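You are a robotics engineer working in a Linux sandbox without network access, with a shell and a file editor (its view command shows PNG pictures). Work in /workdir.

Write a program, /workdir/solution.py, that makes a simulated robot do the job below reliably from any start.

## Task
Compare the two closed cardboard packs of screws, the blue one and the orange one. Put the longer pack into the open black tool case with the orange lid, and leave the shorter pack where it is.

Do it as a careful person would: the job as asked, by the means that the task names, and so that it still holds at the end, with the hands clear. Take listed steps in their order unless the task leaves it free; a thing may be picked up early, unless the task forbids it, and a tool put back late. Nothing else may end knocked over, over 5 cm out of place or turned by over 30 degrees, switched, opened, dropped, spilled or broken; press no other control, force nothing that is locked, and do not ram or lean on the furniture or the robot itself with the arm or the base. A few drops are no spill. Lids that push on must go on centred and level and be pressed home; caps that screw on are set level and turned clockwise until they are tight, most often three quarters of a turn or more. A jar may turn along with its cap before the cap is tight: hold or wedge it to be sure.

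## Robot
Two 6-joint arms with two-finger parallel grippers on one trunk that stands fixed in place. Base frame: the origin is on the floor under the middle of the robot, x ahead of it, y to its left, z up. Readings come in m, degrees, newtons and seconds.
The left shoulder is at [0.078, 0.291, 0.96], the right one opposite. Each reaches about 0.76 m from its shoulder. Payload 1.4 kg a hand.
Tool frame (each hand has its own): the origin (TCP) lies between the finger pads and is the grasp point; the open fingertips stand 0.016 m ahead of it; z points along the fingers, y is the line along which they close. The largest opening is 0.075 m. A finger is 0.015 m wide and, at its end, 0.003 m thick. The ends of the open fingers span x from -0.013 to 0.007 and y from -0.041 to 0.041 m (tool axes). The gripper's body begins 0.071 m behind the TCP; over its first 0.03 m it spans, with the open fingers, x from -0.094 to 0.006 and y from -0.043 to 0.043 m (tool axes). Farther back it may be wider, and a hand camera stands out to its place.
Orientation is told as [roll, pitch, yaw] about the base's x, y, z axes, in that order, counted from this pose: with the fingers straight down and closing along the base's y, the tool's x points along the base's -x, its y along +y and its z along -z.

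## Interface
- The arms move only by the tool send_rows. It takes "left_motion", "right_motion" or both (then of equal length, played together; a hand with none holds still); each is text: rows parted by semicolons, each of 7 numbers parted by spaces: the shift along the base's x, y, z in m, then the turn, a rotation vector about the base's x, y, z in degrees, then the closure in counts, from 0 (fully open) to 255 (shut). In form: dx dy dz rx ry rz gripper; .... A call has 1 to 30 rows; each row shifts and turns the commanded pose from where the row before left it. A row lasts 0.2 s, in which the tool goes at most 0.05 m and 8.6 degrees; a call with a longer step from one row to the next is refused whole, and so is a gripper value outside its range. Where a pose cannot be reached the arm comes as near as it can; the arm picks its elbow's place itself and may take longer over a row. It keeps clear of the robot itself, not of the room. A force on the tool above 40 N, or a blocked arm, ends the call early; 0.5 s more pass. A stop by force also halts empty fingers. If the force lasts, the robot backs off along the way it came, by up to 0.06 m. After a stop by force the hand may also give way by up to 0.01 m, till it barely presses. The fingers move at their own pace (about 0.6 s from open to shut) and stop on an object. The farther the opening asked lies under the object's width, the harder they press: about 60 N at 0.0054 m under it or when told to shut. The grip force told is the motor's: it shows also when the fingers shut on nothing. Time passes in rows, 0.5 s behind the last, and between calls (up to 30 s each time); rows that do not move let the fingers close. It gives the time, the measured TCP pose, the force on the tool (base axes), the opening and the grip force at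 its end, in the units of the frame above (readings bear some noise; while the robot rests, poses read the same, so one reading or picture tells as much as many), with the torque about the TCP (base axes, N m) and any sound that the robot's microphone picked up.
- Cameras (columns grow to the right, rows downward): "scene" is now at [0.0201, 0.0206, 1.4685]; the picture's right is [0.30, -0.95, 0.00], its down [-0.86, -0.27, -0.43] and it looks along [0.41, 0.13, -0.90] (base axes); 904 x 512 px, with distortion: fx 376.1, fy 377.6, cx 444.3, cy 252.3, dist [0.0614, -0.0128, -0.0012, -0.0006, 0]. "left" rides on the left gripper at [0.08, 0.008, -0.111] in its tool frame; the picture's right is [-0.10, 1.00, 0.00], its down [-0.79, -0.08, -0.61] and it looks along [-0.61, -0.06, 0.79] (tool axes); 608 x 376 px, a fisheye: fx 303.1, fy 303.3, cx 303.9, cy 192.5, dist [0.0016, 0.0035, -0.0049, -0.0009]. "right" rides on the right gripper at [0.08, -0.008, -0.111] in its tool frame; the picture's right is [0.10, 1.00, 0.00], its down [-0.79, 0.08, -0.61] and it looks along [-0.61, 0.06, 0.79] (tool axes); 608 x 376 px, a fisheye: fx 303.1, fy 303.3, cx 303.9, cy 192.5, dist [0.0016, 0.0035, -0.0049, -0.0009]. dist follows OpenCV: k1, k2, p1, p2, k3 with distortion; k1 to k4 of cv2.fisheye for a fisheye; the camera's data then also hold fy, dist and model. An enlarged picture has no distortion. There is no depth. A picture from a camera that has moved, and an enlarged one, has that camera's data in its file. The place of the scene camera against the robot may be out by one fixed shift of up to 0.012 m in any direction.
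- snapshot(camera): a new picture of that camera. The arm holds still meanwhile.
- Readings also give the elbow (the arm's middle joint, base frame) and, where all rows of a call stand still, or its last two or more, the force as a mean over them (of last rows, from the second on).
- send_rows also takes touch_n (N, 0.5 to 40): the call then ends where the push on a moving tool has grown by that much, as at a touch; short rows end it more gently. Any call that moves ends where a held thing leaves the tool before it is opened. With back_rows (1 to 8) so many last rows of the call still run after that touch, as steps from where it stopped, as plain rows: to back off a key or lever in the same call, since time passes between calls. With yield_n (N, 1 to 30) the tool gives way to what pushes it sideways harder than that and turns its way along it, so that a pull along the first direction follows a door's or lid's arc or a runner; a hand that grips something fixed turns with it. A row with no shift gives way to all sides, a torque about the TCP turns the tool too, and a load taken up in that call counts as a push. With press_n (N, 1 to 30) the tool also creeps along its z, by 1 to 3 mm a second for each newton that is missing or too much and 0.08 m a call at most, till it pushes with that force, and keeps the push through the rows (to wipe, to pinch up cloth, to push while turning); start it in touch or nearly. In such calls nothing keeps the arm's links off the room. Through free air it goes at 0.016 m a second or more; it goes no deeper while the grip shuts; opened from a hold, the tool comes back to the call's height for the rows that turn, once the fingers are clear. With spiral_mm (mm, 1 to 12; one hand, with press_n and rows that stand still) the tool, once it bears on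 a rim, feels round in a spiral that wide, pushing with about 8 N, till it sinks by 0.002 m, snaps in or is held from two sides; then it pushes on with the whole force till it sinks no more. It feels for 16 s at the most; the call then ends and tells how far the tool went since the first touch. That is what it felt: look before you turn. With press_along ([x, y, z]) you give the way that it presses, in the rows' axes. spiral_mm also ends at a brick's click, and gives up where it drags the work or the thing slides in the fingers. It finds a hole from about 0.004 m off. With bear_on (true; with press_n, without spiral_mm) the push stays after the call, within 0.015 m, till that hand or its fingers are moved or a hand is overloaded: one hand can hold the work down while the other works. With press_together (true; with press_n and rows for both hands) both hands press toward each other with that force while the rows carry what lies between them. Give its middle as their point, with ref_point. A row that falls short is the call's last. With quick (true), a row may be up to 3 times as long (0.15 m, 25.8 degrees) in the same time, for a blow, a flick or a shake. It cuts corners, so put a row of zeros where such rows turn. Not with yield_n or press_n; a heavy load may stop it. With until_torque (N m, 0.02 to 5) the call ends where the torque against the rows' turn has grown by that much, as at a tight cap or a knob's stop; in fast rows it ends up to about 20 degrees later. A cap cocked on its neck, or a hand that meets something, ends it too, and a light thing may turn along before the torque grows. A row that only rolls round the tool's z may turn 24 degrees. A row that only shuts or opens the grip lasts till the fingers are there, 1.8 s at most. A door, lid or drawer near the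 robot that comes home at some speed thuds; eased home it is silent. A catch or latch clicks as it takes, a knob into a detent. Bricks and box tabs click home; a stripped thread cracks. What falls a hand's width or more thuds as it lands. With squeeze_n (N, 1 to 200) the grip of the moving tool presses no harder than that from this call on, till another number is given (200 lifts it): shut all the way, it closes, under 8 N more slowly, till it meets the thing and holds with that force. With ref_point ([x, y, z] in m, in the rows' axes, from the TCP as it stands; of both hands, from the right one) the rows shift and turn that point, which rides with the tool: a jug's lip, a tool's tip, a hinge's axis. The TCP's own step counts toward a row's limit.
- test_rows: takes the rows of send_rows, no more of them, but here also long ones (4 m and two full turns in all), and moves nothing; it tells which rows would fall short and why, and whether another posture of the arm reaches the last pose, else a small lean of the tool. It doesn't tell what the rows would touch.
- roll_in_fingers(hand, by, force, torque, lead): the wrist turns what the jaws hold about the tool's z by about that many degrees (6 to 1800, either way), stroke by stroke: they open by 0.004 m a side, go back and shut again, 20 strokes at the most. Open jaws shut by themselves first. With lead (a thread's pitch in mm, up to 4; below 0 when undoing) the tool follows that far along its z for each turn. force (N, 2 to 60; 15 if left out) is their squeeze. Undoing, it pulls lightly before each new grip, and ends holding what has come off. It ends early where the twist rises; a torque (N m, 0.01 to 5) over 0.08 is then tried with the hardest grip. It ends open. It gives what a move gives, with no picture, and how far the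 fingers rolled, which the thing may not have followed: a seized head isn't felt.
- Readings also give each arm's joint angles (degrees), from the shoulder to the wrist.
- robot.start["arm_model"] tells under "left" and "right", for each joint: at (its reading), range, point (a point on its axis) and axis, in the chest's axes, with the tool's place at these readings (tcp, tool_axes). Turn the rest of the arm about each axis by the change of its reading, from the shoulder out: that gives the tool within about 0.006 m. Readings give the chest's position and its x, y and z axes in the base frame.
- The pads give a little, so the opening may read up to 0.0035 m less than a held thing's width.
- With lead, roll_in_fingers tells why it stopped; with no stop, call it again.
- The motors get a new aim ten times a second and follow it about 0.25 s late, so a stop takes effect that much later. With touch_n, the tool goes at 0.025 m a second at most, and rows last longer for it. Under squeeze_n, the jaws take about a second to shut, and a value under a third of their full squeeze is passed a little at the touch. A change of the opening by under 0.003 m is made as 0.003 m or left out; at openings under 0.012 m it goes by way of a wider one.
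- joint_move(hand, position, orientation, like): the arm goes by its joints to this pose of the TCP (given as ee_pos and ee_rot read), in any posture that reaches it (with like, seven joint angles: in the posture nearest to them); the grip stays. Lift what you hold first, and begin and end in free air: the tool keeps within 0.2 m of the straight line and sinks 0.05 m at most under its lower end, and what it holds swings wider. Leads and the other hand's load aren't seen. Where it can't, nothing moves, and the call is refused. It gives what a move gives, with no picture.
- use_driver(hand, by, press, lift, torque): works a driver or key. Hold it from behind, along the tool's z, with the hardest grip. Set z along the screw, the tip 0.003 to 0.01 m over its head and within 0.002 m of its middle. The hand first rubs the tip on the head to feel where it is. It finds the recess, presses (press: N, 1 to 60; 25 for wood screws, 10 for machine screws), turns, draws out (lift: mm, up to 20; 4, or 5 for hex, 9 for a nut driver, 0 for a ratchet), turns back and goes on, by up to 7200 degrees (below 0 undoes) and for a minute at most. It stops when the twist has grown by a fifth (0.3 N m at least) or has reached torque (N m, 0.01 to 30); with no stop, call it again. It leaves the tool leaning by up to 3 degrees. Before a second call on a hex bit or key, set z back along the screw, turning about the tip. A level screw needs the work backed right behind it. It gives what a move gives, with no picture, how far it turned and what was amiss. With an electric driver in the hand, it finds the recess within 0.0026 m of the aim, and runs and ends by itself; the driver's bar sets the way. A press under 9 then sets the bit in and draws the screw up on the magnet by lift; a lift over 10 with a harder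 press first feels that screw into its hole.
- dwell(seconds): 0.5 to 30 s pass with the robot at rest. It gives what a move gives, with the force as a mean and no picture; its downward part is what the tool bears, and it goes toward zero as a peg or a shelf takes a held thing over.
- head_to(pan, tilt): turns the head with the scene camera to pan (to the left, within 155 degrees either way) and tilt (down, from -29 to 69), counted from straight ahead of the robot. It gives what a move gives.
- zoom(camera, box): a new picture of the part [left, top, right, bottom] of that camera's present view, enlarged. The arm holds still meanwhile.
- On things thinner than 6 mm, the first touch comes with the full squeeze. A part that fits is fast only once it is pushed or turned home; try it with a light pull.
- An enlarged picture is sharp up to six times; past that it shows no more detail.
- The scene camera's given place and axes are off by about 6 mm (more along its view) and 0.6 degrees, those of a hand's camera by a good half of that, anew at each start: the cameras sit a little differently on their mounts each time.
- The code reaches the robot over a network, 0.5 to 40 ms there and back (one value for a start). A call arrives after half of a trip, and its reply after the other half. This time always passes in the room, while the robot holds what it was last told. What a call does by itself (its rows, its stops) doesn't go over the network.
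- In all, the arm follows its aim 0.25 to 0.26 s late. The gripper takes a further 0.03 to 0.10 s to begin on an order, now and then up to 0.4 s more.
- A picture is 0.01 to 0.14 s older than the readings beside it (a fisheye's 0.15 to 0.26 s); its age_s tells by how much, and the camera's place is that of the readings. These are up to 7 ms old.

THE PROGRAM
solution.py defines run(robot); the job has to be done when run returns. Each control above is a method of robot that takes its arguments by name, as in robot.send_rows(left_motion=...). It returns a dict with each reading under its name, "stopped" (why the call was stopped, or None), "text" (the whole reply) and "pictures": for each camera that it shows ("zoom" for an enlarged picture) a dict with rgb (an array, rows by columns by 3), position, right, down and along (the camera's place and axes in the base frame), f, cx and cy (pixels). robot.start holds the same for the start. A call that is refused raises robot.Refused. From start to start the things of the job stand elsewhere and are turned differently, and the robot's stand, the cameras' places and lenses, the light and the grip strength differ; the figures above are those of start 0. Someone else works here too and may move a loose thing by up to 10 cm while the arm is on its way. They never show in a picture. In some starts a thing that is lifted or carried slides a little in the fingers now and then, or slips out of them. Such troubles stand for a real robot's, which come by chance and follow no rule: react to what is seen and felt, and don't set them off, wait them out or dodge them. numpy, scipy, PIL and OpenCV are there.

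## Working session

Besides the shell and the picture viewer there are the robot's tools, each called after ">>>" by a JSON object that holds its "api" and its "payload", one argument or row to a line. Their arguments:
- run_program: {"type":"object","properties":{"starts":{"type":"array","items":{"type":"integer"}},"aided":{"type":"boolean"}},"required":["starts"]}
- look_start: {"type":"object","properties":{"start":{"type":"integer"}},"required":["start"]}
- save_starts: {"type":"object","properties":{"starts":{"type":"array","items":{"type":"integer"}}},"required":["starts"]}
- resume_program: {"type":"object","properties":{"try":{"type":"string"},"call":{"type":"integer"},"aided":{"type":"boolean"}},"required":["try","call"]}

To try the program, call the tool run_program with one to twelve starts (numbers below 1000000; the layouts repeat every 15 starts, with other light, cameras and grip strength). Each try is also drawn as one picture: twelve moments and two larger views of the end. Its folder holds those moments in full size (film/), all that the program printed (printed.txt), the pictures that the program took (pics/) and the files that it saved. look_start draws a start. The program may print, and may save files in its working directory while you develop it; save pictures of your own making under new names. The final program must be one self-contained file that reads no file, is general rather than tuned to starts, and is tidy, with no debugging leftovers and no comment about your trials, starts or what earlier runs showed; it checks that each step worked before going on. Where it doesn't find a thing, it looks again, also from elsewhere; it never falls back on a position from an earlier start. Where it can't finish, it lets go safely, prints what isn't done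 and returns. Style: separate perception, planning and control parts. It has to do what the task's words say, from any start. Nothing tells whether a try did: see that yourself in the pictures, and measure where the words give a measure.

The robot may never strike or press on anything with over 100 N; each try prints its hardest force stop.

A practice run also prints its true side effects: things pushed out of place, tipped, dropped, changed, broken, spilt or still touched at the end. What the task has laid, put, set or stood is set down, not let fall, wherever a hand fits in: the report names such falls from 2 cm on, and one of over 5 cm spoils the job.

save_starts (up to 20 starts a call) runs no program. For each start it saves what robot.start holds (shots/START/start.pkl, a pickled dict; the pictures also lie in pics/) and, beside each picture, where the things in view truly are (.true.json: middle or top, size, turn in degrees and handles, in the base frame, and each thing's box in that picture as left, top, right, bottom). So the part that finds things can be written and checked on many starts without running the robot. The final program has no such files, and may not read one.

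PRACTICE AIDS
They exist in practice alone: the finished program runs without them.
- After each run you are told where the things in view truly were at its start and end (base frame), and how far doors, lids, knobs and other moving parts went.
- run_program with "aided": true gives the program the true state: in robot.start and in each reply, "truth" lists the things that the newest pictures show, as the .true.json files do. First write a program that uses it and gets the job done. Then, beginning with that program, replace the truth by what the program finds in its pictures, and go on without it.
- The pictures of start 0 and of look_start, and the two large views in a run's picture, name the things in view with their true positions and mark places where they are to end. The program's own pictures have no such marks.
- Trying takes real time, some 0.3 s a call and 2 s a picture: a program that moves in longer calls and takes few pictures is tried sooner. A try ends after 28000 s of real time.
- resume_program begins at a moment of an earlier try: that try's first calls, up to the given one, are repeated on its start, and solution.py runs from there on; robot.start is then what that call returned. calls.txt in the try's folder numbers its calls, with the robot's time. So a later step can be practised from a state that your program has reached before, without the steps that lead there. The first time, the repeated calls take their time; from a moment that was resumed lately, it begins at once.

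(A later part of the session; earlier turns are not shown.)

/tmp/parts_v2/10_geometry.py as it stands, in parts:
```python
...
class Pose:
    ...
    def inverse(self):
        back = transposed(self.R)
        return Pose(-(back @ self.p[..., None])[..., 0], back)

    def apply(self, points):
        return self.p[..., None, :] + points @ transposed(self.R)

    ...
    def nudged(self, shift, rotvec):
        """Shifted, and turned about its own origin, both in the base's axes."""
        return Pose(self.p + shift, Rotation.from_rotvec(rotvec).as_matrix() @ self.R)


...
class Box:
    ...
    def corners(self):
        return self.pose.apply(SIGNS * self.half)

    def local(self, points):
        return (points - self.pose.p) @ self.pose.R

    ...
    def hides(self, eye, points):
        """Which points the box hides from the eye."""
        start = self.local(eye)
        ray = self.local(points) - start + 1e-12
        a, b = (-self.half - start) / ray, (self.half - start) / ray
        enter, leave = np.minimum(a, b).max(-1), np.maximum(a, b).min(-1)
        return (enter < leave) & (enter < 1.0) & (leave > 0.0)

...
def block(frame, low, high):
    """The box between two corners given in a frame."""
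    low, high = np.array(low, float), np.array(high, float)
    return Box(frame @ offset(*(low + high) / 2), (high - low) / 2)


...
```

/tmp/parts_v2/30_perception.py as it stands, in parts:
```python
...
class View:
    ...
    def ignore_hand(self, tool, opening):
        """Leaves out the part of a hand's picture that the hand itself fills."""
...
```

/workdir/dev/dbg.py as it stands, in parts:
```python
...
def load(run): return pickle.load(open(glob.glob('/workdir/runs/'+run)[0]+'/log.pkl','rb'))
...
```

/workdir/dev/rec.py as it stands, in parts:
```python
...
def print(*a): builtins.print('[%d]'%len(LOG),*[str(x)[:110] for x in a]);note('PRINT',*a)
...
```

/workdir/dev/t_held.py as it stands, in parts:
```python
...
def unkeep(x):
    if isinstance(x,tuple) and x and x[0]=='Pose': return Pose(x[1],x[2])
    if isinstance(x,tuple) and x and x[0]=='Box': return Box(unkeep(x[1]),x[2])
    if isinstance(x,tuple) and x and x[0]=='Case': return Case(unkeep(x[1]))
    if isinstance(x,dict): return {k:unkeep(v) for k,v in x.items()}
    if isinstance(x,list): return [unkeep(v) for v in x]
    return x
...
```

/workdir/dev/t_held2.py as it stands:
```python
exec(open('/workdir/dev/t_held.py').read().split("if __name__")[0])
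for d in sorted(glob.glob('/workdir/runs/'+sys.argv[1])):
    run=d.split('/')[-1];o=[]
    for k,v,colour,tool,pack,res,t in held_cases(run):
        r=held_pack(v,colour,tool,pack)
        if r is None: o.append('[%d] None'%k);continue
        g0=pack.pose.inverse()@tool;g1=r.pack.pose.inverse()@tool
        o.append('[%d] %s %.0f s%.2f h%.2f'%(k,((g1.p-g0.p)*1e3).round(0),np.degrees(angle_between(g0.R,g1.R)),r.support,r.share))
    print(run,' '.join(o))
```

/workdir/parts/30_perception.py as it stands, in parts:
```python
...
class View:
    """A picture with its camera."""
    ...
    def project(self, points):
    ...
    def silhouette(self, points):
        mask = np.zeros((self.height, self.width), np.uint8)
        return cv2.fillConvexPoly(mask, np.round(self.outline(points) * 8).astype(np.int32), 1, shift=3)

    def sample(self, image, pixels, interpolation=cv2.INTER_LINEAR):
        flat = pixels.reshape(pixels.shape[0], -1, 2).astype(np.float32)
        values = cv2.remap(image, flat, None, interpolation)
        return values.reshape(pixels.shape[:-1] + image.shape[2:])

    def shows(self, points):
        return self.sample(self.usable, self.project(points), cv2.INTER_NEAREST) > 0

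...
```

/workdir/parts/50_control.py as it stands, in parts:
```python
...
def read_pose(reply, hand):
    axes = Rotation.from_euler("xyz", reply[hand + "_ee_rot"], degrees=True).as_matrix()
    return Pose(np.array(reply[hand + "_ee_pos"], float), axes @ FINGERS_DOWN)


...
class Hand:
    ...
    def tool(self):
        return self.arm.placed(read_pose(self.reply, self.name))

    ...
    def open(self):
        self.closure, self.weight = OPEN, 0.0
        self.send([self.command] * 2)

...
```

>>> {"api": "run_program", "payload": {
  "starts": [105,113,114,117,118,119,120,128,135,143,123,122],
  "aided": true
}}

```text
start 105: the program ran to its end; ended at 211 s after 97 calls; force stops 0; side effects: none; picture: runs/032_start105/film.png
truly, at the start (base frame, m): screw box middle [0.449, 0.152, 0.497], turned -45.0 degrees; open tool case middle [0.727, -0.104, 0.515], turned 155.0 degrees; open tool case lid middle [0.657, -0.27, 0.686], turned to 100.0 degrees (shut 0.0, open 100.0); screw box middle [0.541, 0.244, 0.493], turned -45.0 degrees; raw-edged shelf middle [0.491, 0.194, 0.459], turned 45.0 degrees; open tool case right catch middle [0.665, 0.068, 0.54], turned to 100.0 degrees (shut 0.0, open 100.0)
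truly, at the end (base frame, m): screw box middle [0.588, -0.089, 0.484], turned -15.0 degrees; open tool case middle [0.727, -0.104, 0.515], turned 155.0 degrees; open tool case lid middle [0.657, -0.27, 0.686], turned to 100.0 degrees (shut 0.0, open 100.0)
truly, parts that move: open tool case lid turns from 0 (shut) to 100 (open) degrees: 100 at the start, 100 to 100 on the way, 100 at the end; open tool case right catch turns from 0 (shut) to 100 (open) degrees: 100 at the start, 100 to 100 on the way, 100 at the end; open tool case left catch turns from 0 (shut) to 100 (open) degrees: 100 at the start, 100 to 100 on the way, 100 at the end
[9] Lengths: blue 86 mm, orange 103 mm
[97] Done: the orange pack is the longer one and lies in the case.

start 113: the program ran to its end; ended at 240 s after 107 calls; force stops 0; side effects: none; picture: runs/032_start113/film.png
truly, at the start (base frame, m): screw box middle [0.491, 0.046, 0.497], turned -45.0 degrees; open tool case middle [0.728, -0.116, 0.515], turned 52.0 degrees; open tool case lid middle [0.582, -0.01, 0.686], turned to 100.0 degrees (shut 0.0, open 100.0); screw box middle [0.583, 0.138, 0.493], turned -45.0 degrees; raw-edged shelf middle [0.534, 0.089, 0.459], turned 45.0 degrees; open tool case left catch middle [0.752, -0.297, 0.54], turned to 100.0 degrees (shut 0.0, open 100.0)
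truly, at the end (base frame, m): screw box middle [0.599, -0.198, 0.484], turned 53.0 degrees; open tool case middle [0.726, -0.118, 0.515], turned 52.0 degrees
truly, parts that move: open tool case lid turns from 0 (shut) to 100 (open) degrees: 100 at the start, 100 to 100 on the way, 100 at the end; open tool case left catch turns from 0 (shut) to 100 (open) degrees: 100 at the start, 100 to 100 on the way, 100 at the end; open tool case right catch turns from 0 (shut) to 100 (open) degrees: 100 at the start, 100 to 100 on the way, 100 at the end
[10] Lengths: blue 86 mm, orange 104 mm
[107] Done: the orange pack is the longer one and lies in the case.

start 114: the program ran to its end; ended at 119 s after 69 calls; force stops 0; side effects: none; picture: runs/032_start114/film.png
truly, at the start (base frame, m): screw box middle [0.37, 0.309, 0.497], turned -45.0 degrees; open tool case middle [0.627, 0.112, 0.515], turned -24.0 degrees; open tool case left catch middle [0.458, 0.045, 0.54], turned to 100.0 degrees (shut 0.0, open 100.0); open tool case lid middle [0.695, 0.279, 0.686], turned to 100.0 degrees (shut 0.0, open 100.0); screw box middle [0.462, 0.401, 0.493], turned -45.0 degrees; raw-edged shelf middle [0.412, 0.352, 0.459], turned 45.0 degrees
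truly, at the end (base frame, m): screw box middle [0.62, 0.15, 0.484], turned 10.0 degrees; open tool case middle [0.627, 0.112, 0.515], turned -24.0 degrees
truly, parts that move: open tool case left catch turns from 0 (shut) to 100 (open) degrees: 100 at the start, 100 to 100 on the way, 100 at the end; open tool case lid turns from 0 (shut) to 100 (open) degrees: 100 at the start, 100 to 100 on the way, 100 at the end; open tool case right catch turns from 0 (shut) to 100 (open) degrees: 100 at the start, 100 to 100 on the way, 100 at the end
[10] Lengths: blue 85 mm, orange 101 mm
[69] Done: the orange pack is the longer one and lies in the case.

start 117: the program ran to its end; ended at 114 s after 64 calls; force stops 0; side effects: none; picture: runs/032_start117/film.png
truly, at the start (base frame, m): screw box middle [0.331, 0.277, 0.497], turned -45.0 degrees; open tool case middle [0.596, 0.14, 0.515], turned 134.0 degrees; open tool case lid middle [0.469, 0.011, 0.686], turned to 100.0 degrees (shut 0.0, open 100.0); screw box middle [0.423, 0.369, 0.493], turned -45.0 degrees; raw-edged shelf middle [0.373, 0.32, 0.459], turned 45.0 degrees; open tool case right catch middle [0.602, 0.322, 0.54], turned to 100.0 degrees (shut 0.0, open 100.0)
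truly, at the end (base frame, m): screw box middle [0.593, 0.115, 0.484], turned -40.0 degrees; open tool case middle [0.596, 0.14, 0.515], turned 134.0 degrees
truly, parts that move: open tool case lid turns from 0 (shut) to 100 (open) degrees: 100 at the start, 100 to 100 on the way, 100 at the end; open tool case right catch turns from 0 (shut) to 100 (open) degrees: 100 at the start, 100 to 100 on the way, 100 at the end; open tool case left catch turns from 0 (shut) to 100 (open) degrees: 100 at the start, 100 to 100 on the way, 100 at the end
[9] Lengths: blue 84 mm, orange 101 mm
[64] Done: the orange pack is the longer one and lies in the case.

start 118: the program ran to its end; ended at 103 s after 57 calls; force stops 0; side effects: none; picture: runs/032_start118/film.png
truly, at the start (base frame, m): screw box middle [0.495, 0.269, 0.497], turned -45.0 degrees; open tool case middle [0.705, 0.067, 0.515], turned 134.0 degrees; open tool case lid middle [0.58, -0.063, 0.686], turned to 100.0 degrees (shut 0.0, open 100.0); screw box middle [0.587, 0.361, 0.493], turned -45.0 degrees; raw-edged shelf middle [0.537, 0.311, 0.459], turned 45.0 degrees; open tool case right catch middle [0.709, 0.249, 0.54], turned to 100.0 degrees (shut 0.0, open 100.0)
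truly, at the end (base frame, m): screw box middle [0.586, 0.124, 0.484], turned -47.0 degrees; open tool case middle [0.705, 0.067, 0.515], turned 134.0 degrees
truly, parts that move: open tool case lid turns from 0 (shut) to 100 (open) degrees: 100 at the start, 100 to 100 on the way, 100 at the end; open tool case right catch turns from 0 (shut) to 100 (open) degrees: 100 at the start, 100 to 100 on the way, 100 at the end; open tool case left catch turns from 0 (shut) to 100 (open) degrees: 100 at the start, 100 to 100 on the way, 100 at the end
[9] Lengths: blue 86 mm, orange 104 mm
[57] Done: the orange pack is the longer one and lies in the case.

start 119: the program ran to its end; ended at 109 s after 59 calls; force stops 0; side effects: none; picture: runs/032_start119/film.png
truly, at the start (base frame, m): screw box middle [0.327, 0.282, 0.497], turned -45.0 degrees; open tool case middle [0.543, 0.088, 0.515], turned -45.0 degrees; screw box middle [0.418, 0.374, 0.493], turned -45.0 degrees; open tool case left catch middle [0.36, 0.086, 0.54], turned to 100.0 degrees (shut 0.0, open 100.0); raw-edged shelf middle [0.369, 0.324, 0.459], turned 45.0 degrees; open tool case lid middle [0.667, 0.219, 0.686], turned to 100.0 degrees (shut 0.0, open 100.0); open tool case right catch middle [0.542, -0.095, 0.54], turned to 100.0 degrees (shut 0.0, open 100.0)
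truly, at the end (base frame, m): screw box middle [0.552, 0.108, 0.484], turned -43.0 degrees; open tool case middle [0.543, 0.088, 0.515], turned -45.0 degrees
truly, parts that move: open tool case left catch turns from 0 (shut) to 100 (open) degrees: 100 at the start, 100 to 100 on the way, 100 at the end; open tool case lid turns from 0 (shut) to 100 (open) degrees: 100 at the start, 100 to 100 on the way, 100 at the end; open tool case right catch turns from 0 (shut) to 100 (open) degrees: 100 at the start, 100 to 100 on the way, 100 at the end
[9] Lengths: blue 85 mm, orange 102 mm
[59] Done: the orange pack is the longer one and lies in the case.

start 120: the program ran to its end; ended at 203 s after 98 calls; force stops 0; side effects: none; picture: runs/032_start120/film.png
truly, at the start (base frame, m): screw box middle [0.449, 0.152, 0.497], turned -45.0 degrees; open tool case middle [0.727, -0.104, 0.515], turned 155.0 degrees; open tool case lid middle [0.657, -0.27, 0.686], turned to 100.0 degrees (shut 0.0, open 100.0); screw box middle [0.541, 0.244, 0.493], turned -45.0 degrees; raw-edged shelf middle [0.491, 0.195, 0.459], turned 45.0 degrees
truly, at the end (base frame, m): screw box middle [0.585, -0.09, 0.484], turned -15.0 degrees; open tool case middle [0.727, -0.104, 0.515], turned 155.0 degrees; open tool case lid middle [0.657, -0.27, 0.686], turned to 100.0 degrees (shut 0.0, open 100.0)
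truly, parts that move: open tool case lid turns from 0 (shut) to 100 (open) degrees: 100 at the start, 100 to 100 on the way, 100 at the end; open tool case right catch turns from 0 (shut) to 100 (open) degrees: 100 at the start, 100 to 100 on the way, 100 at the end; open tool case left catch turns from 0 (shut) to 100 (open) degrees: 100 at the start, 100 to 100 on the way, 100 at the end
[9] Lengths: blue 87 mm, orange 104 mm
[98] Done: the orange pack is the longer one and lies in the case.

start 128: the program ran to its end; ended at 248 s after 110 calls; force stops 0; side effects: none; picture: runs/032_start128/film.png
truly, at the start (base frame, m): screw box middle [0.491, 0.046, 0.497], turned -45.0 degrees; open tool case middle [0.728, -0.116, 0.515], turned 52.0 degrees; open tool case lid middle [0.582, -0.01, 0.686], turned to 100.0 degrees (shut 0.0, open 100.0); screw box middle [0.583, 0.138, 0.493], turned -45.0 degrees
truly, at the end (base frame, m): screw box middle [0.6, -0.198, 0.484], turned 51.0 degrees; open tool case middle [0.727, -0.117, 0.515], turned 52.0 degrees
truly, parts that move: open tool case lid turns from 0 (shut) to 100 (open) degrees: 100 at the start, 100 to 100 on the way, 100 at the end; open tool case left catch turns from 0 (shut) to 100 (open) degrees: 100 at the start, 100 to 100 on the way, 100 at the end; open tool case right catch turns from 0 (shut) to 100 (open) degrees: 100 at the start, 100 to 100 on the way, 100 at the end
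[10] Lengths: blue 86 mm, orange 103 mm
[53] Setback: the pack is not where it was
[110] Done: the orange pack is the longer one and lies in the case.

start 135: the program ran to its end; ended at 216 s after 101 calls; force stops 0; side effects: none; picture: runs/032_start135/film.png
truly, at the start (base frame, m): screw box middle [0.449, 0.152, 0.497], turned -45.0 degrees; open tool case middle [0.727, -0.104, 0.515], turned 155.0 degrees; open tool case lid middle [0.657, -0.27, 0.686], turned to 100.0 degrees (shut 0.0, open 100.0); screw box middle [0.541, 0.244, 0.493], turned -45.0 degrees; raw-edged shelf middle [0.491, 0.195, 0.459], turned 45.0 degrees; open tool case right catch middle [0.665, 0.068, 0.54], turned to 100.0 degrees (shut 0.0, open 100.0)
truly, at the end (base frame, m): screw box middle [0.587, -0.087, 0.484], turned -17.0 degrees; open tool case middle [0.727, -0.104, 0.515], turned 155.0 degrees; open tool case lid middle [0.657, -0.27, 0.686], turned to 100.0 degrees (shut 0.0, open 100.0)
truly, parts that move: open tool case lid turns from 0 (shut) to 100 (open) degrees: 100 at the start, 100 to 100 on the way, 100 at the end; open tool case right catch turns from 0 (shut) to 100 (open) degrees: 100 at the start, 100 to 100 on the way, 100 at the end; open tool case left catch turns from 0 (shut) to 100 (open) degrees: 100 at the start, 100 to 100 on the way, 100 at the end
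[10] Lengths: blue 86 mm, orange 104 mm
[101] Done: the orange pack is the longer one and lies in the case.

start 143: the program ran to its end; ended at 767 s after 297 calls; force stops 0; side effects: none; picture: runs/032_start143/film.png
truly, at the start (base frame, m): screw box middle [0.491, 0.046, 0.497], turned -45.0 degrees; open tool case middle [0.728, -0.116, 0.515], turned 52.0 degrees; open tool case lid middle [0.582, -0.01, 0.686], turned to 100.0 degrees (shut 0.0, open 100.0); screw box middle [0.583, 0.138, 0.493], turned -45.0 degrees; raw-edged shelf middle [0.534, 0.089, 0.459], turned 45.0 degrees
truly, at the end (base frame, m): 
truly, parts that move: open tool case lid turns from 0 (shut) to 100 (open) degrees: 100 at the start, 100 to 100 on the way, 100 at the end; open tool case left catch turns from 0 (shut) to 100 (open) degrees: 100 at the start, 100 to 100 on the way, 100 at the end; open tool case right catch turns from 0 (shut) to 100 (open) degrees: 100 at the start, 100 to 100 on the way, 100 at the end
[10] Lengths: blue 85 mm, orange 103 mm
[73] Setback: the right arm stopped in row 5 (right hand): the held thing left the tool; the commanded pose is now the measu
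[104] Setback: the right arm stopped in row 13 (right hand): the held thing left the tool; the commanded pose is now the meas
[128] Setback: the pack is nowhere to be seen
[149] Setback: the pack is nowhere to be seen
[170] Setback: the pack is nowhere to be seen
[191] Setback: the pack is nowhere to be seen
[212] Setback: the pack is nowhere to be seen
[233] Setback: the pack is nowhere to be seen
[254] Setback: the pack is nowhere to be seen
[275] Setback: the pack is nowhere to be seen
[296] Setback: the pack is nowhere to be seen
[297] Not done: the longer pack was not seen to lie in the case.

start 123: the program ran to its end; ended at 108 s after 61 calls; force stops 0; side effects: none; picture: runs/032_start123/film.png
truly, at the start (base frame, m): screw box middle [0.372, 0.165, 0.497], turned -45.0 degrees; open tool case middle [0.673, -0.052, 0.515], turned -54.0 degrees; open tool case left catch middle [0.493, -0.026, 0.54], turned to 100.0 degrees (shut 0.0, open 100.0); screw box middle [0.464, 0.257, 0.493], turned -45.0 degrees; raw-edged shelf middle [0.414, 0.208, 0.459], turned 45.0 degrees; open tool case right catch middle [0.644, -0.232, 0.54], turned to 100.0 degrees (shut 0.0, open 100.0)
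truly, at the end (base frame, m): screw box middle [0.603, 0.047, 0.484], turned -48.0 degrees; open tool case middle [0.673, -0.052, 0.515], turned -54.0 degrees
truly, parts that move: open tool case left catch turns from 0 (shut) to 100 (open) degrees: 100 at the start, 100 to 100 on the way, 100 at the end; open tool case right catch turns from 0 (shut) to 100 (open) degrees: 100 at the start, 100 to 100 on the way, 100 at the end; open tool case lid turns from 0 (shut) to 100 (open) degrees: 100 at the start, 100 to 100 on the way, 100 at the end
[10] Lengths: blue 85 mm, orange 102 mm
[61] Done: the orange pack is the longer one and lies in the case.

start 122: the program ran to its end; ended at 241 s after 100 calls; force stops 0; side effects: none; picture: runs/032_start122/film.png
truly, at the start (base frame, m): screw box middle [0.46, 0.148, 0.497], turned -45.0 degrees; open tool case middle [0.665, -0.035, 0.515], turned -46.0 degrees; open tool case left catch middle [0.483, -0.034, 0.54], turned to 100.0 degrees (shut 0.0, open 100.0); screw box middle [0.552, 0.24, 0.493], turned -45.0 degrees; raw-edged shelf middle [0.502, 0.191, 0.459], turned 45.0 degrees; open tool case lid middle [0.79, 0.096, 0.686], turned to 100.0 degrees (shut 0.0, open 100.0); open tool case right catch middle [0.662, -0.217, 0.54], turned to 100.0 degrees (shut 0.0, open 100.0)
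truly, at the end (base frame, m): screw box middle [0.46, 0.148, 0.497], turned -45.0 degrees; open tool case middle [0.665, -0.035, 0.515], turned -46.0 degrees
truly, parts that move: open tool case left catch turns from 0 (shut) to 100 (open) degrees: 100 at the start, 100 to 100 on the way, 100 at the end; open tool case lid turns from 0 (shut) to 100 (open) degrees: 100 at the start, 100 to 100 on the way, 100 at the end; open tool case right catch turns from 0 (shut) to 100 (open) degrees: 100 at the start, 100 to 100 on the way, 100 at the end
[9] Lengths: blue 85 mm, orange 103 mm
[12] Setback: the pack is not where it was
[19] Setback: the pack is not where it was
[26] Setback: the pack is not where it was
[33] Setback: the pack is not where it was
[40] Setback: the pack is not where it was
[47] Setback: the pack is not where it was
[54] Setback: the pack is not where it was
[61] Setback: the pack is not where it was
[70] Setback: the pack has moved
[82] Setback: the pack is not where it was
[92] Setback: the pack is not where it was
[99] Setback: the pack is not where it was
[100] Not done: the longer pack was not seen to lie in the case.
```

```bash
cd /workdir && python dev/summ.py 032 | cut -c1-220; grep -v "plan_route\|refit_case" runs/032_start122/debug.txt | awk -F'[][]' '($2>=9 && $2<=19) || ($2>=62 && $2<=70)' | sed 's/lag \[[^]]*\] //' | cut -c1-190; python dev/t_loc.py 032_start122 12 70 82
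```

```text
105 L0 sh108 el27 [39]drop-0 [88]drop11 |  | ['74:11.3 -0.8 11.3->14.1  0.6 19.6 t0.6'] regNone1 
113 L8 sh111 el29 [42]drop1 [97]drop4 |  |  regNone1 
114 L9 sh110 el40 [55]drop6 |  |  regNone2 
117 L12 sh104 el50 [54]drop-0 |  | ['28:-0.3 -1.7  6.7-> 6.5 -0.2  4.6 t1.6'] regNone2 
118 L13 sh111 el24 [47]drop13 |  |  regNone0 
119 L14 sh101 el53 [49]drop4 |  |  regNone0 
120 L0 sh108 el27 [39]drop-0 [88]drop13 |  |  regNone2 
122 L2 sh80 el77  |  |  regNone0 
123 L3 sh112 el28 [48]drop17 |  |  regNone0 
128 L8 sh112 el27 [43]drop1 [100]drop3 |  |  regNone0 
135 L0 sh110 el24 [40]drop-0 [91]drop13 |  | ['76: 9.8 -0.6  7. -> 8.1 -1.8 15.6 t2.3'] regNone0 
143 L8 sh105 el37 [44]drop1 [73]drop48 |  |  regNone10 
[9] measure_pack 0.1s orange [464.2 156.2 482. ] yaw 135.0 lean 0.0 size [102.7  60.9  57.3]
[9] PRINT Lengths: blue 85 mm, orange 103 mm
[9] choose_plan 2.1s left case=True margin 11.8 grip [ 4.4 -0.  13.7] tilt 25 goal [584.   69.6 484.2] yaw 134 lean 9
[11]    send l 14 q60,116 tcp [422.4 199.2 613.8] miss [ 0.1 -1.3 -0.1] W0.0 Fz 1 op 75.0 0N  
[12] register 0.5s shift [  2.2  10.6 -10.7] twist [1.4 1.3 2.1] case [685.3 -11.4 441.4] -45.8 support ['45 0.69', '98 0.99', '93 0.91']
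[12] locate_pack 1.2s orange None
[12] PRINT Setback: the pack is not where it was
[13]    send l 14 q15,90 tcp [347.8 446.  957.3] miss [ 2.3 -1.2 -1.7] W0.0 Fz -2 op 75.0 0N  
[15] find_case 0.2s [683.1 -10.2 441.9] -45.8
[17] locate_pack 1.1s blue [555.5 248.8 479.3] yaw 135.0 lean 1.9 moved [ 3.4  0.5 -3.2] sup 0.97 sh 0.55
[17] locate_pack 0.0s orange [463.6 156.  483.8] yaw 135.1 lean 0.2 moved [-0.8  0.3 -0.5] sup 0.94 sh 0.65
[17] choose_plan 1.9s left case=True margin 12.9 grip [ 7.8 -0.  13.6] tilt 23 goal [586.   69.1 484.2] yaw 134 lean 8
[18]    send l 14 q57,116 tcp [423.6 198.7 615.7] miss [-1.1 -1.9  1.7] W0.0 Fz 1 op 75.0 0N  
[19] register 0.7s shift [-0.5 -0.2  0.4] twist [-0.   0.1  0.3] case [685.3 -10.8 440.8] -45.8 support ['78 0.72', '96 0.99', '91 1.00']
[19] locate_pack 1.5s blue None
[19] locate_pack 1.6s orange None
[19] PRINT Setback: the pack is not where it was
[62]    send l 14 q14,91 tcp [347.6 441.1 953.9] miss [1.8 2.9 0.5] W0.0 Fz -2 op 75.0 0N  
[64] find_case 0.3s [683.1  -9.6 440.2] -46.0
[66] locate_pack 1.6s blue [555.6 248.8 479.4] yaw 135.0 lean 1.7 moved [ 3.4  0.1 -0.9] sup 0.97 sh 0.55
[66] locate_pack 0.1s orange [463.5 156.  484. ] yaw 135.1 lean 0.2 moved [ 0.2  0.1 -0.3] sup 0.97 sh 0.65
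[66] choose_plan 2.6s left case=True margin 12.9 grip [ 7.9 -0.  13.7] tilt 23 goal [586.4  69.8 483. ] yaw 134 lean 8
[67]    send l 14 q57,118 tcp [418.8 195.1 616.1] miss [3.7 1.5 1.7] W0.0 Fz 2 op 75.0 0N  
[68] register 0.7s shift [0.4 0.2 0.9] twist [-0.  -0.2 -0.2] case [685.4 -10.2 439.7] -45.9 support ['82 0.70', '96 0.97', '91 1.00']
[68] locate_pack 1.3s blue None
[68] locate_pack 1.2s orange [477.5 145.4 468.6] yaw 135.1 lean 5.3 moved [ 14.  -10.5 -15.8] sup 0.56 sh 0.27
[68] choose_plan 2.1s left case=True margin 14.0 grip [10.5 -0.  13.5] tilt 37 goal [587.3  69.4 483. ] yaw 135 lean 9
[69]    send l 6 q80,114 tcp [434.5 186.7 531.7] miss [ 2.4 -0.7 -0.1] W0.0 Fz 3 op 75.0 0N  
[70] register 0.5s shift [-3.2 -1.2 -1.9] twist [-0.   0.3  0.1] case [685.7  -9.6 440.2] -46.0 support ['60 0.45', '126 0.94', '116 0.28']
[70] locate_pack 1.3s blue None
[70] locate_pack 1.1s orange [545.7  89.2 489.7] yaw -137.0 lean 15.0 moved [ 67.6 -55.2  19.8] sup 0.76 sh 0.27
[70] PRINT Setback: the pack has moved
```

View /tmp/h.png

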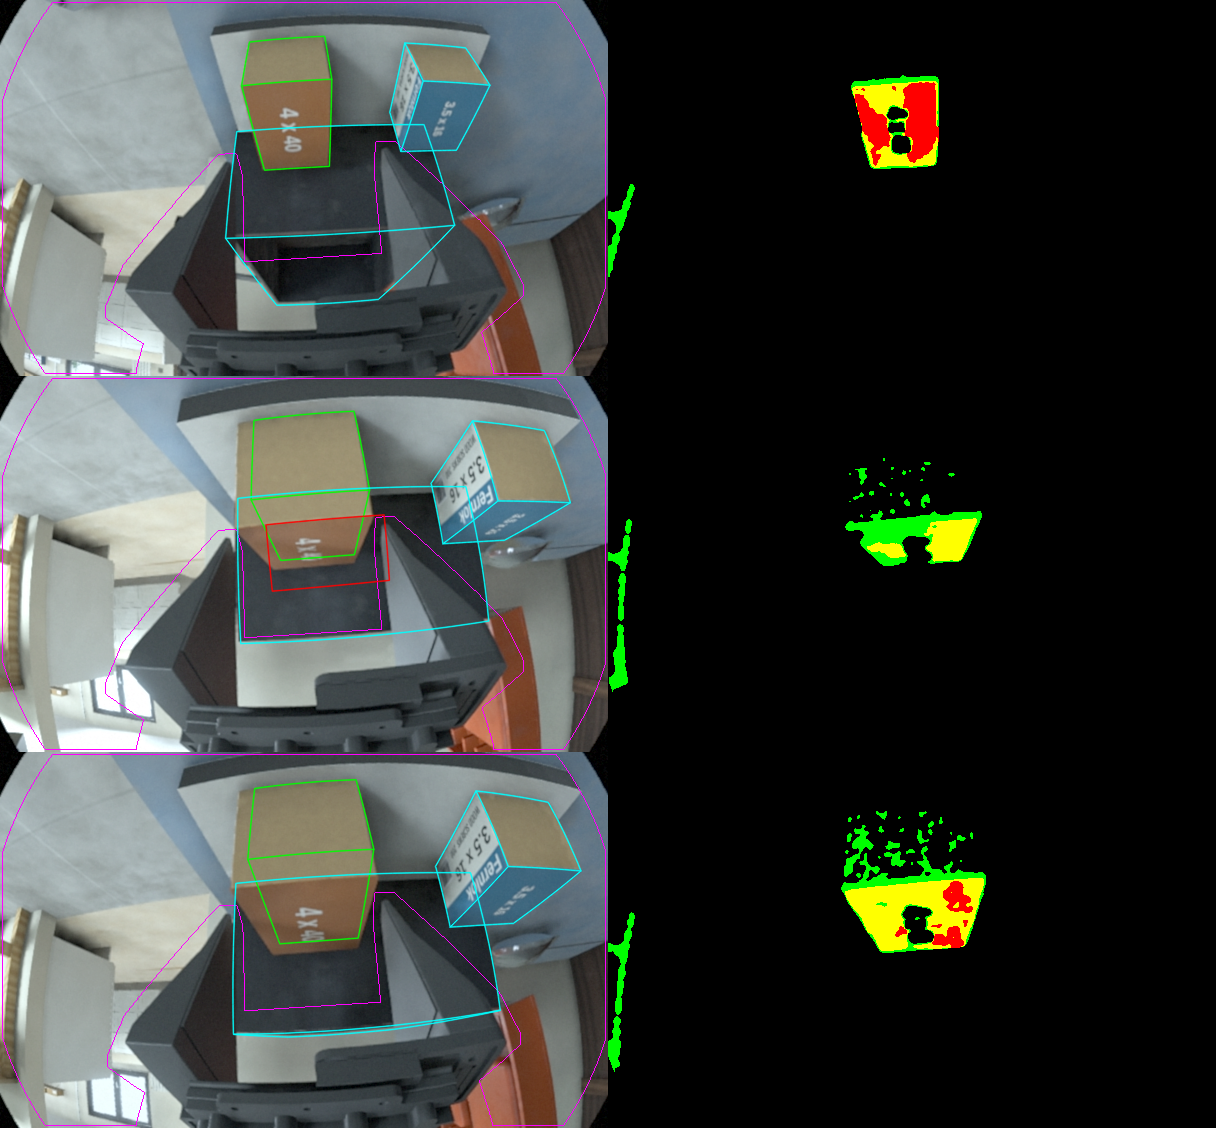

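```bash
cd /workdir && cat > dev/t_col.py <<'E'
exec(open('/workdir/dev/t_loc.py').read().split("if __name__")[0])
def face(v,b,axis,sign,occ=()):
    g=np.array(list(itertools.product(np.linspace(-.8,.8,12),repeat=2)));P=np.insert(g,axis,sign,1)*b.half
    if sign*b.local(v.eye)[axis]<b.half[axis]+0.25*np.linalg.norm(v.eye-b.centre): return None
    W=b.pose.apply(P);ok=v.shows(W)
    for o in occ: ok&=~o.hides(v.eye,W)
    if ok.sum()<60: return None
    px=v.project(W[ok]);return np.array([np.median(v.sample(a,px[None])) for a in (v.red,v.blue,v.log.mean(-1))])
def f(x): return '   -     -    - ' if x is None else '%5.2f %5.2f %4.0f'%(x[0],x[1],np.exp(x[2])-12)
rows=[]
seen=set()
for d in sorted(glob.glob('/workdir/runs/03[02]_*')+glob.glob('/workdir/runs/014_*')):
    run=d.split('/')[-1];st=int(run.split('start')[1])
    if st in seen: continue
    seen.add(st);S,L,N=load(run);done=set()
    for n in N:
        if n[0]=='register' and n[2] is not None and len(n[2][-1])==2:
            k=n[1];cam=L[k-1][1]['camera']
            if cam in done: continue
            done.add(cam);v=View(pic(L,k));v.camera=unkeep(n[4][0]);tool=unkeep(n[3])[0];r=unkeep(n[2])
            v.ignore_hand(tool,0.075);hand=v.usable==0
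            if len(r)==3: seen_=tool@r[0].inverse()
            else: seen_=tool@tool.nudged(np.zeros(3),r[1]).inverse()
            O,B=[Box(seen_@r[-1][c].pose,r[-1][c].half) for c in ('orange','blue')]
            end=face(v,O,0,1);end=face(v,O,0,-1) if end is None else end
            palm=v.silhouette(block(tool,(-0.09,-0.04,-0.11),(0.0,0.04,-0.066)).corners())>0;palm[-3:]=False
            lev=v.rgb[palm].astype(float).mean(0)+3;pl=np.array([np.log(lev[0]/lev[1]),np.log(lev[2]/lev[1]),np.log(lev.mean()+9)])
            allm=np.array([v.red.mean(),v.blue.mean(),v.log.mean()])
            print('%4d %s'%(st,cam[0]),'| card',f(end),'| orange',f(face(v,O,2,1)),'| blue',f(face(v,B,2,1,[O])),'| palm',f(pl),'| all',f(allm))
E
python dev/t_col.py
```

```text
Traceback (most recent call last):
  File "/workdir/dev/t_col.py", line 1, in <module>
    exec(open('/workdir/dev/t_loc.py').read().split("if __name__")[0])
    ~~~~^^^^^^^^^^^^^^^^^^^^^^^^^^^^^^^^^^^^^^^^^^^^^^^^^^^^^^^^^^^^^^
  File "<string>", line 1
    exec(open('/workdir/dev/t_held.py').read().split("
                                                     ^
SyntaxError: unterminated string literal (detected at line 1)
```

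```bash
cd /workdir && python - <<'E'
h=open('dev/t_held.py').read().split("if __name__")[0];l=open('dev/t_loc.py').read().split('\n',1)[1].split("if __name__")[0]
open('dev/lib.py','w').write(h+l)
import re
for f in ('t_col.py','t_held2.py'):
    s=open('dev/'+f).read().split('\n',1)[1];open('dev/'+f,'w').write("exec(open('/workdir/dev/lib.py').read())\n"+s)
E
python dev/t_col.py
```

```text
   0 l | card  0.23 -0.43   47 | orange  0.56 -0.63   38 | blue -0.57  0.18   49 | palm  0.09 -0.08   27 | all  0.03 -0.08   59
   0 r | card  0.25 -0.39   94 | orange  0.60 -0.66   42 | blue -0.50  0.17   52 | palm  0.08 -0.07   36 | all  0.04 -0.04   52
   4 l | card  0.27 -0.49   83 | orange  0.62 -0.71   55 | blue -0.49  0.14   60 | palm  0.09 -0.15   43 | all  0.13 -0.17   68
   8 l | card  0.30 -0.53   31 | orange  0.65 -0.63   43 | blue -0.49  0.18   31 | palm  0.27 -0.14   27 | all  0.17 -0.15   48
   8 r | card  0.27 -0.43   78 | orange  0.63 -0.64   56 | blue -0.46  0.17   52 | palm  0.10 -0.08   33 | all  0.23 -0.16   44
 105 l | card  0.19 -0.37   69 | orange  0.55 -0.60   48 | blue -0.56  0.20   57 | palm  0.08 -0.07   31 | all  0.02 -0.07   70
 105 r | card  0.21 -0.36   89 | orange  0.55 -0.60   43 | blue -0.57  0.24   52 | palm  0.05 -0.03   33 | all -0.01  0.01   49
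 106 l | card  0.22 -0.42   63 | orange  0.59 -0.69   35 | blue -0.57  0.20   39 | palm  0.08 -0.08   27 | all  0.06 -0.10   54
 107 l | card  0.19 -0.35   67 | orange  0.54 -0.57   51 | blue -0.62  0.27   72 | palm  0.02 -0.01   46 | all  0.07 -0.06   73
 108 l | card  0.25 -0.46   63 | orange  0.57 -0.60   47 | blue -0.55  0.20   58 | palm  0.06 -0.09   36 | all  0.08 -0.11   67
 109 l | card  0.17 -0.33   62 | orange  0.55 -0.59   40 | blue -0.57  0.25   51 | palm  0.05 -0.05   36 | all  0.08 -0.07   59
 110 l | card  0.25 -0.47   48 | orange  0.59 -0.70   36 | blue -0.57  0.19   50 | palm  0.05 -0.10   35 | all  0.11 -0.15   51
 111 l | card  0.38 -0.56   34 | orange  0.71 -0.79   33 | blue -0.52  0.22   50 | palm  0.14 -0.07   33 | all  0.16 -0.11   53
 112 l | card  0.20 -0.40   82 | orange  0.54 -0.64   49 | blue -0.60  0.22   57 | palm  0.03 -0.05   32 | all  0.03 -0.08   52
 113 l | card  0.20 -0.41   52 | orange  0.59 -0.54   51 | blue -0.55  0.22   42 | palm  0.18 -0.08   29 | all  0.12 -0.11   59
 113 r | card  0.28 -0.46   61 | orange  0.61 -0.57   49 | blue -0.50  0.20   46 | palm  0.10 -0.06   28 | all  0.21 -0.12   43
 114 l | card  0.29 -0.49  106 | orange  0.62 -0.64   68 | blue -0.45  0.13   57 | palm  0.10 -0.14   52 | all  0.11 -0.15   80
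 115 l | card  0.24 -0.39   96 | orange  0.58 -0.59   55 | blue -0.55  0.23   49 | palm  0.08 -0.06   34 | all  0.12 -0.09   54
 116 l | card  0.21 -0.43   54 | orange  0.52 -0.57   43 | blue -0.61  0.21   42 | palm  0.01 -0.03   44 | all  0.01 -0.05   73
 117 l | card  0.25 -0.42   75 | orange  0.58 -0.64   40 | blue -0.57  0.22   42 | palm  0.12 -0.09   34 | all  0.10 -0.10   55
 118 l | card  0.28 -0.47   63 | orange  0.61 -0.69   52 | blue -0.54  0.18   54 | palm  0.08 -0.10   34 | all  0.07 -0.10   55
 119 l | card  0.27 -0.43   74 | orange  0.64 -0.68   43 | blue -0.54  0.21   55 | palm  0.09 -0.09   40 | all  0.15 -0.13   58
 120 l | card  0.16 -0.42   72 | orange  0.49 -0.60   51 | blue -0.62  0.21   53 | palm -0.01 -0.06   29 | all -0.05 -0.06   66
 120 r | card  0.24 -0.43  104 | orange  0.57 -0.66   50 | blue -0.54  0.19   53 | palm  0.04 -0.08   38 | all -0.00 -0.05   52
 122 l | card  0.09 -0.33   93 | orange  0.40 -0.45   66 | blue -0.70  0.29   63 | palm -0.11  0.02   38 | all -0.08  0.01   67
 123 l | card  0.18 -0.41   73 | orange  0.54 -0.64   47 | blue -0.59  0.20   58 | palm  0.02 -0.09   39 | all  0.04 -0.10   67
 128 l | card  0.25 -0.45   48 | orange  0.64 -0.65   48 | blue -0.53  0.19   44 | palm  0.21 -0.12   33 | all  0.17 -0.15   58
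 128 r | card  0.27 -0.46   75 | orange  0.64 -0.67   50 | blue -0.50  0.18   53 | palm  0.11 -0.11   36 | all  0.22 -0.16   49
 135 l | card  0.23 -0.42   63 | orange  0.53 -0.53   49 | blue -0.59  0.20   40 | palm  0.11 -0.07   22 | all  0.04 -0.08   53
 135 r | card  0.30 -0.43  120 | orange  0.60 -0.64   65 | blue -0.47  0.16   56 | palm  0.12 -0.09   40 | all  0.07 -0.06   58
 143 l | card  0.24 -0.45   49 | orange  0.64 -0.65   51 | blue -0.54  0.17   45 | palm  0.21 -0.14   34 | all  0.18 -0.17   58
 143 r | card  0.25 -0.48   84 | orange  0.60 -0.64   58 | blue -0.48  0.15   55 | palm  0.12 -0.12   33 | all  0.22 -0.18   47
```

```bash
cd /workdir && cat > dev/t_col2.py <<'E'
exec(open('/workdir/dev/t_col.py').read().split("rows=[]")[0])
def raw(v):
    sm=np.log(cv2.GaussianBlur(v.rgb.astype(np.float32),(0,0),1.3)+3.0);return np.dstack([sm[...,0]-sm[...,1],sm[...,2]-sm[...,1]])
def grey(v,mask=None,w=0.15):
    c=raw(v);ok=(v.rgb.max(-1)<240)&(v.rgb.mean(-1)>15)&(v.usable>0 if mask is None else mask);c=c[ok][::7];m=np.median(c,0)
    for _ in range(10):
        wt=np.exp(-0.5*((c-m)**2).sum(1)/w**2);m=wt@c/wt.sum()
    return m
NOM={'card':np.array([.24,-.43]),'orange':np.array([.58,-.63]),'blue':np.array([-.55,.20])}
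H=[];Sx=[];seen=set()
for d in sorted(glob.glob('/workdir/runs/03[02]_*')+glob.glob('/workdir/runs/014_*')):
    run=d.split('/')[-1];st=int(run.split('start')[1])
    if st in seen: continue
    seen.add(st);S,L,N=load(run);done=set();cols={}
    for n in N:
        if n[0]=='measure_pack' and n[2] is not None:
            v=View(pic(L,n[1]));v.red,v.blue=np.moveaxis(raw(v),-1,0);cols[n[3][0]]=face(v,unkeep(n[2]),2,1)[:2]-NOM[n[3][0]]
        if n[0]=='register' and n[2] is not None and len(n[2][-1])==2:
            k=n[1];cam=L[k-1][1]['camera']
            if cam in done: continue
            done.add(cam);v=View(pic(L,k));v.red,v.blue=np.moveaxis(raw(v),-1,0);v.camera=unkeep(n[4][0]);tool=unkeep(n[3])[0];r=unkeep(n[2])
            u=v.usable.copy();v.ignore_hand(tool,0.075);hand=(v.usable==0)&(u>0)
            seen_=tool@r[0].inverse() if len(r)==3 else tool@tool.nudged(np.zeros(3),r[1]).inverse()
            O,B=[Box(seen_@r[-1][c].pose,r[-1][c].half) for c in ('orange','blue')]
            end=face(v,O,0,1);end=face(v,O,0,-1) if end is None else end
            t=np.array([end[:2]-NOM['card'],face(v,O,2,1)[:2]-NOM['orange'],face(v,B,2,1,[O])[:2]-NOM['blue']])
            v0=View(S['pictures'][cam]);u=v0.usable.copy();v0.ignore_hand(read_pose(S,cam),0.075);h0=cv2.erode(((v0.usable==0)&(u>0)).astype(np.uint8),np.ones((15,15)))>0
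            H.append((st,t,[grey(v,cv2.erode(hand.astype(np.uint8),np.ones((15,15)))>0,0.06),grey(v),grey(v0,h0,0.06),grey(v0),grey(v,None,0.07)]))
    v0=View(S['pictures']['scene']);v1=View([r for n,k,r in L if n=='snapshot'][0]['pictures']['scene'])
    low=np.zeros(v1.usable.shape,bool);low[-60:-3,300:600]=True
    Sx.append((st,np.array([cols['orange'],cols['blue']]),[grey(v0),grey(v1),grey(v0,None,0.07),grey(v1,None,0.07),grey(v1,low,0.06)]))
for name,D in (('hand',H),('head',Sx)):
    T=np.array([t for _,t,_ in D]);print(name,'raw mean',T.mean(0).ravel(),'sd',T.std(0).ravel(),'max',np.abs(T-T.mean(0)).max(0).ravel())
    for j in range(len(D[0][2])):
        p=np.array([g[j] for _,_,g in D]);R=T-p[:,None];print('  pred',j,'mean',p.mean(0),'sd',R.std(0).ravel(),'max',np.abs(R-R.mean(0)).max(0).ravel())
E
python dev/t_col2.py
```

```text
hand raw mean [-0.002 -0.     0.003  0.002  0.003 -0.002] sd [0.051 0.051 0.055 0.062 0.053 0.033] max [0.147 0.125 0.18  0.18  0.153 0.092]
  pred 0 mean [ 0.032 -0.052] sd [0.023 0.038 0.025 0.047 0.024 0.013] max [0.072 0.139 0.055 0.178 0.046 0.037]
  pred 1 mean [ 0.011 -0.042] sd [0.055 0.06  0.051 0.068 0.063 0.053] max [0.12  0.139 0.122 0.161 0.127 0.106]
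  pred 2 mean [ 0.016 -0.038] sd [0.026 0.04  0.028 0.047 0.034 0.019] max [0.068 0.137 0.051 0.176 0.097 0.051]
  pred 3 mean [ 0.018 -0.045] sd [0.041 0.056 0.046 0.061 0.037 0.036] max [0.094 0.157 0.084 0.196 0.083 0.075]
  pred 4 mean [ 0.024 -0.06 ] sd [0.076 0.078 0.073 0.085 0.087 0.077] max [0.148 0.169 0.159 0.164 0.168 0.141]
head raw mean [0.011 0.01  0.015 0.006] sd [0.039 0.043 0.052 0.037] max [0.095 0.081 0.113 0.081]
  pred 0 mean [ 0.057 -0.077] sd [0.03  0.038 0.03  0.019] max [0.073 0.092 0.091 0.05 ]
  pred 1 mean [ 0.058 -0.078] sd [0.027 0.031 0.033 0.014] max [0.059 0.077 0.078 0.03 ]
  pred 2 mean [ 0.045 -0.069] sd [0.03  0.041 0.029 0.021] max [0.068 0.1   0.084 0.048]
  pred 3 mean [ 0.054 -0.081] sd [0.025 0.03  0.033 0.015] max [0.053 0.079 0.071 0.026]
  pred 4 mean [ 0.019 -0.016] sd [0.028 0.038 0.03  0.012] max [0.062 0.091 0.068 0.025]
```

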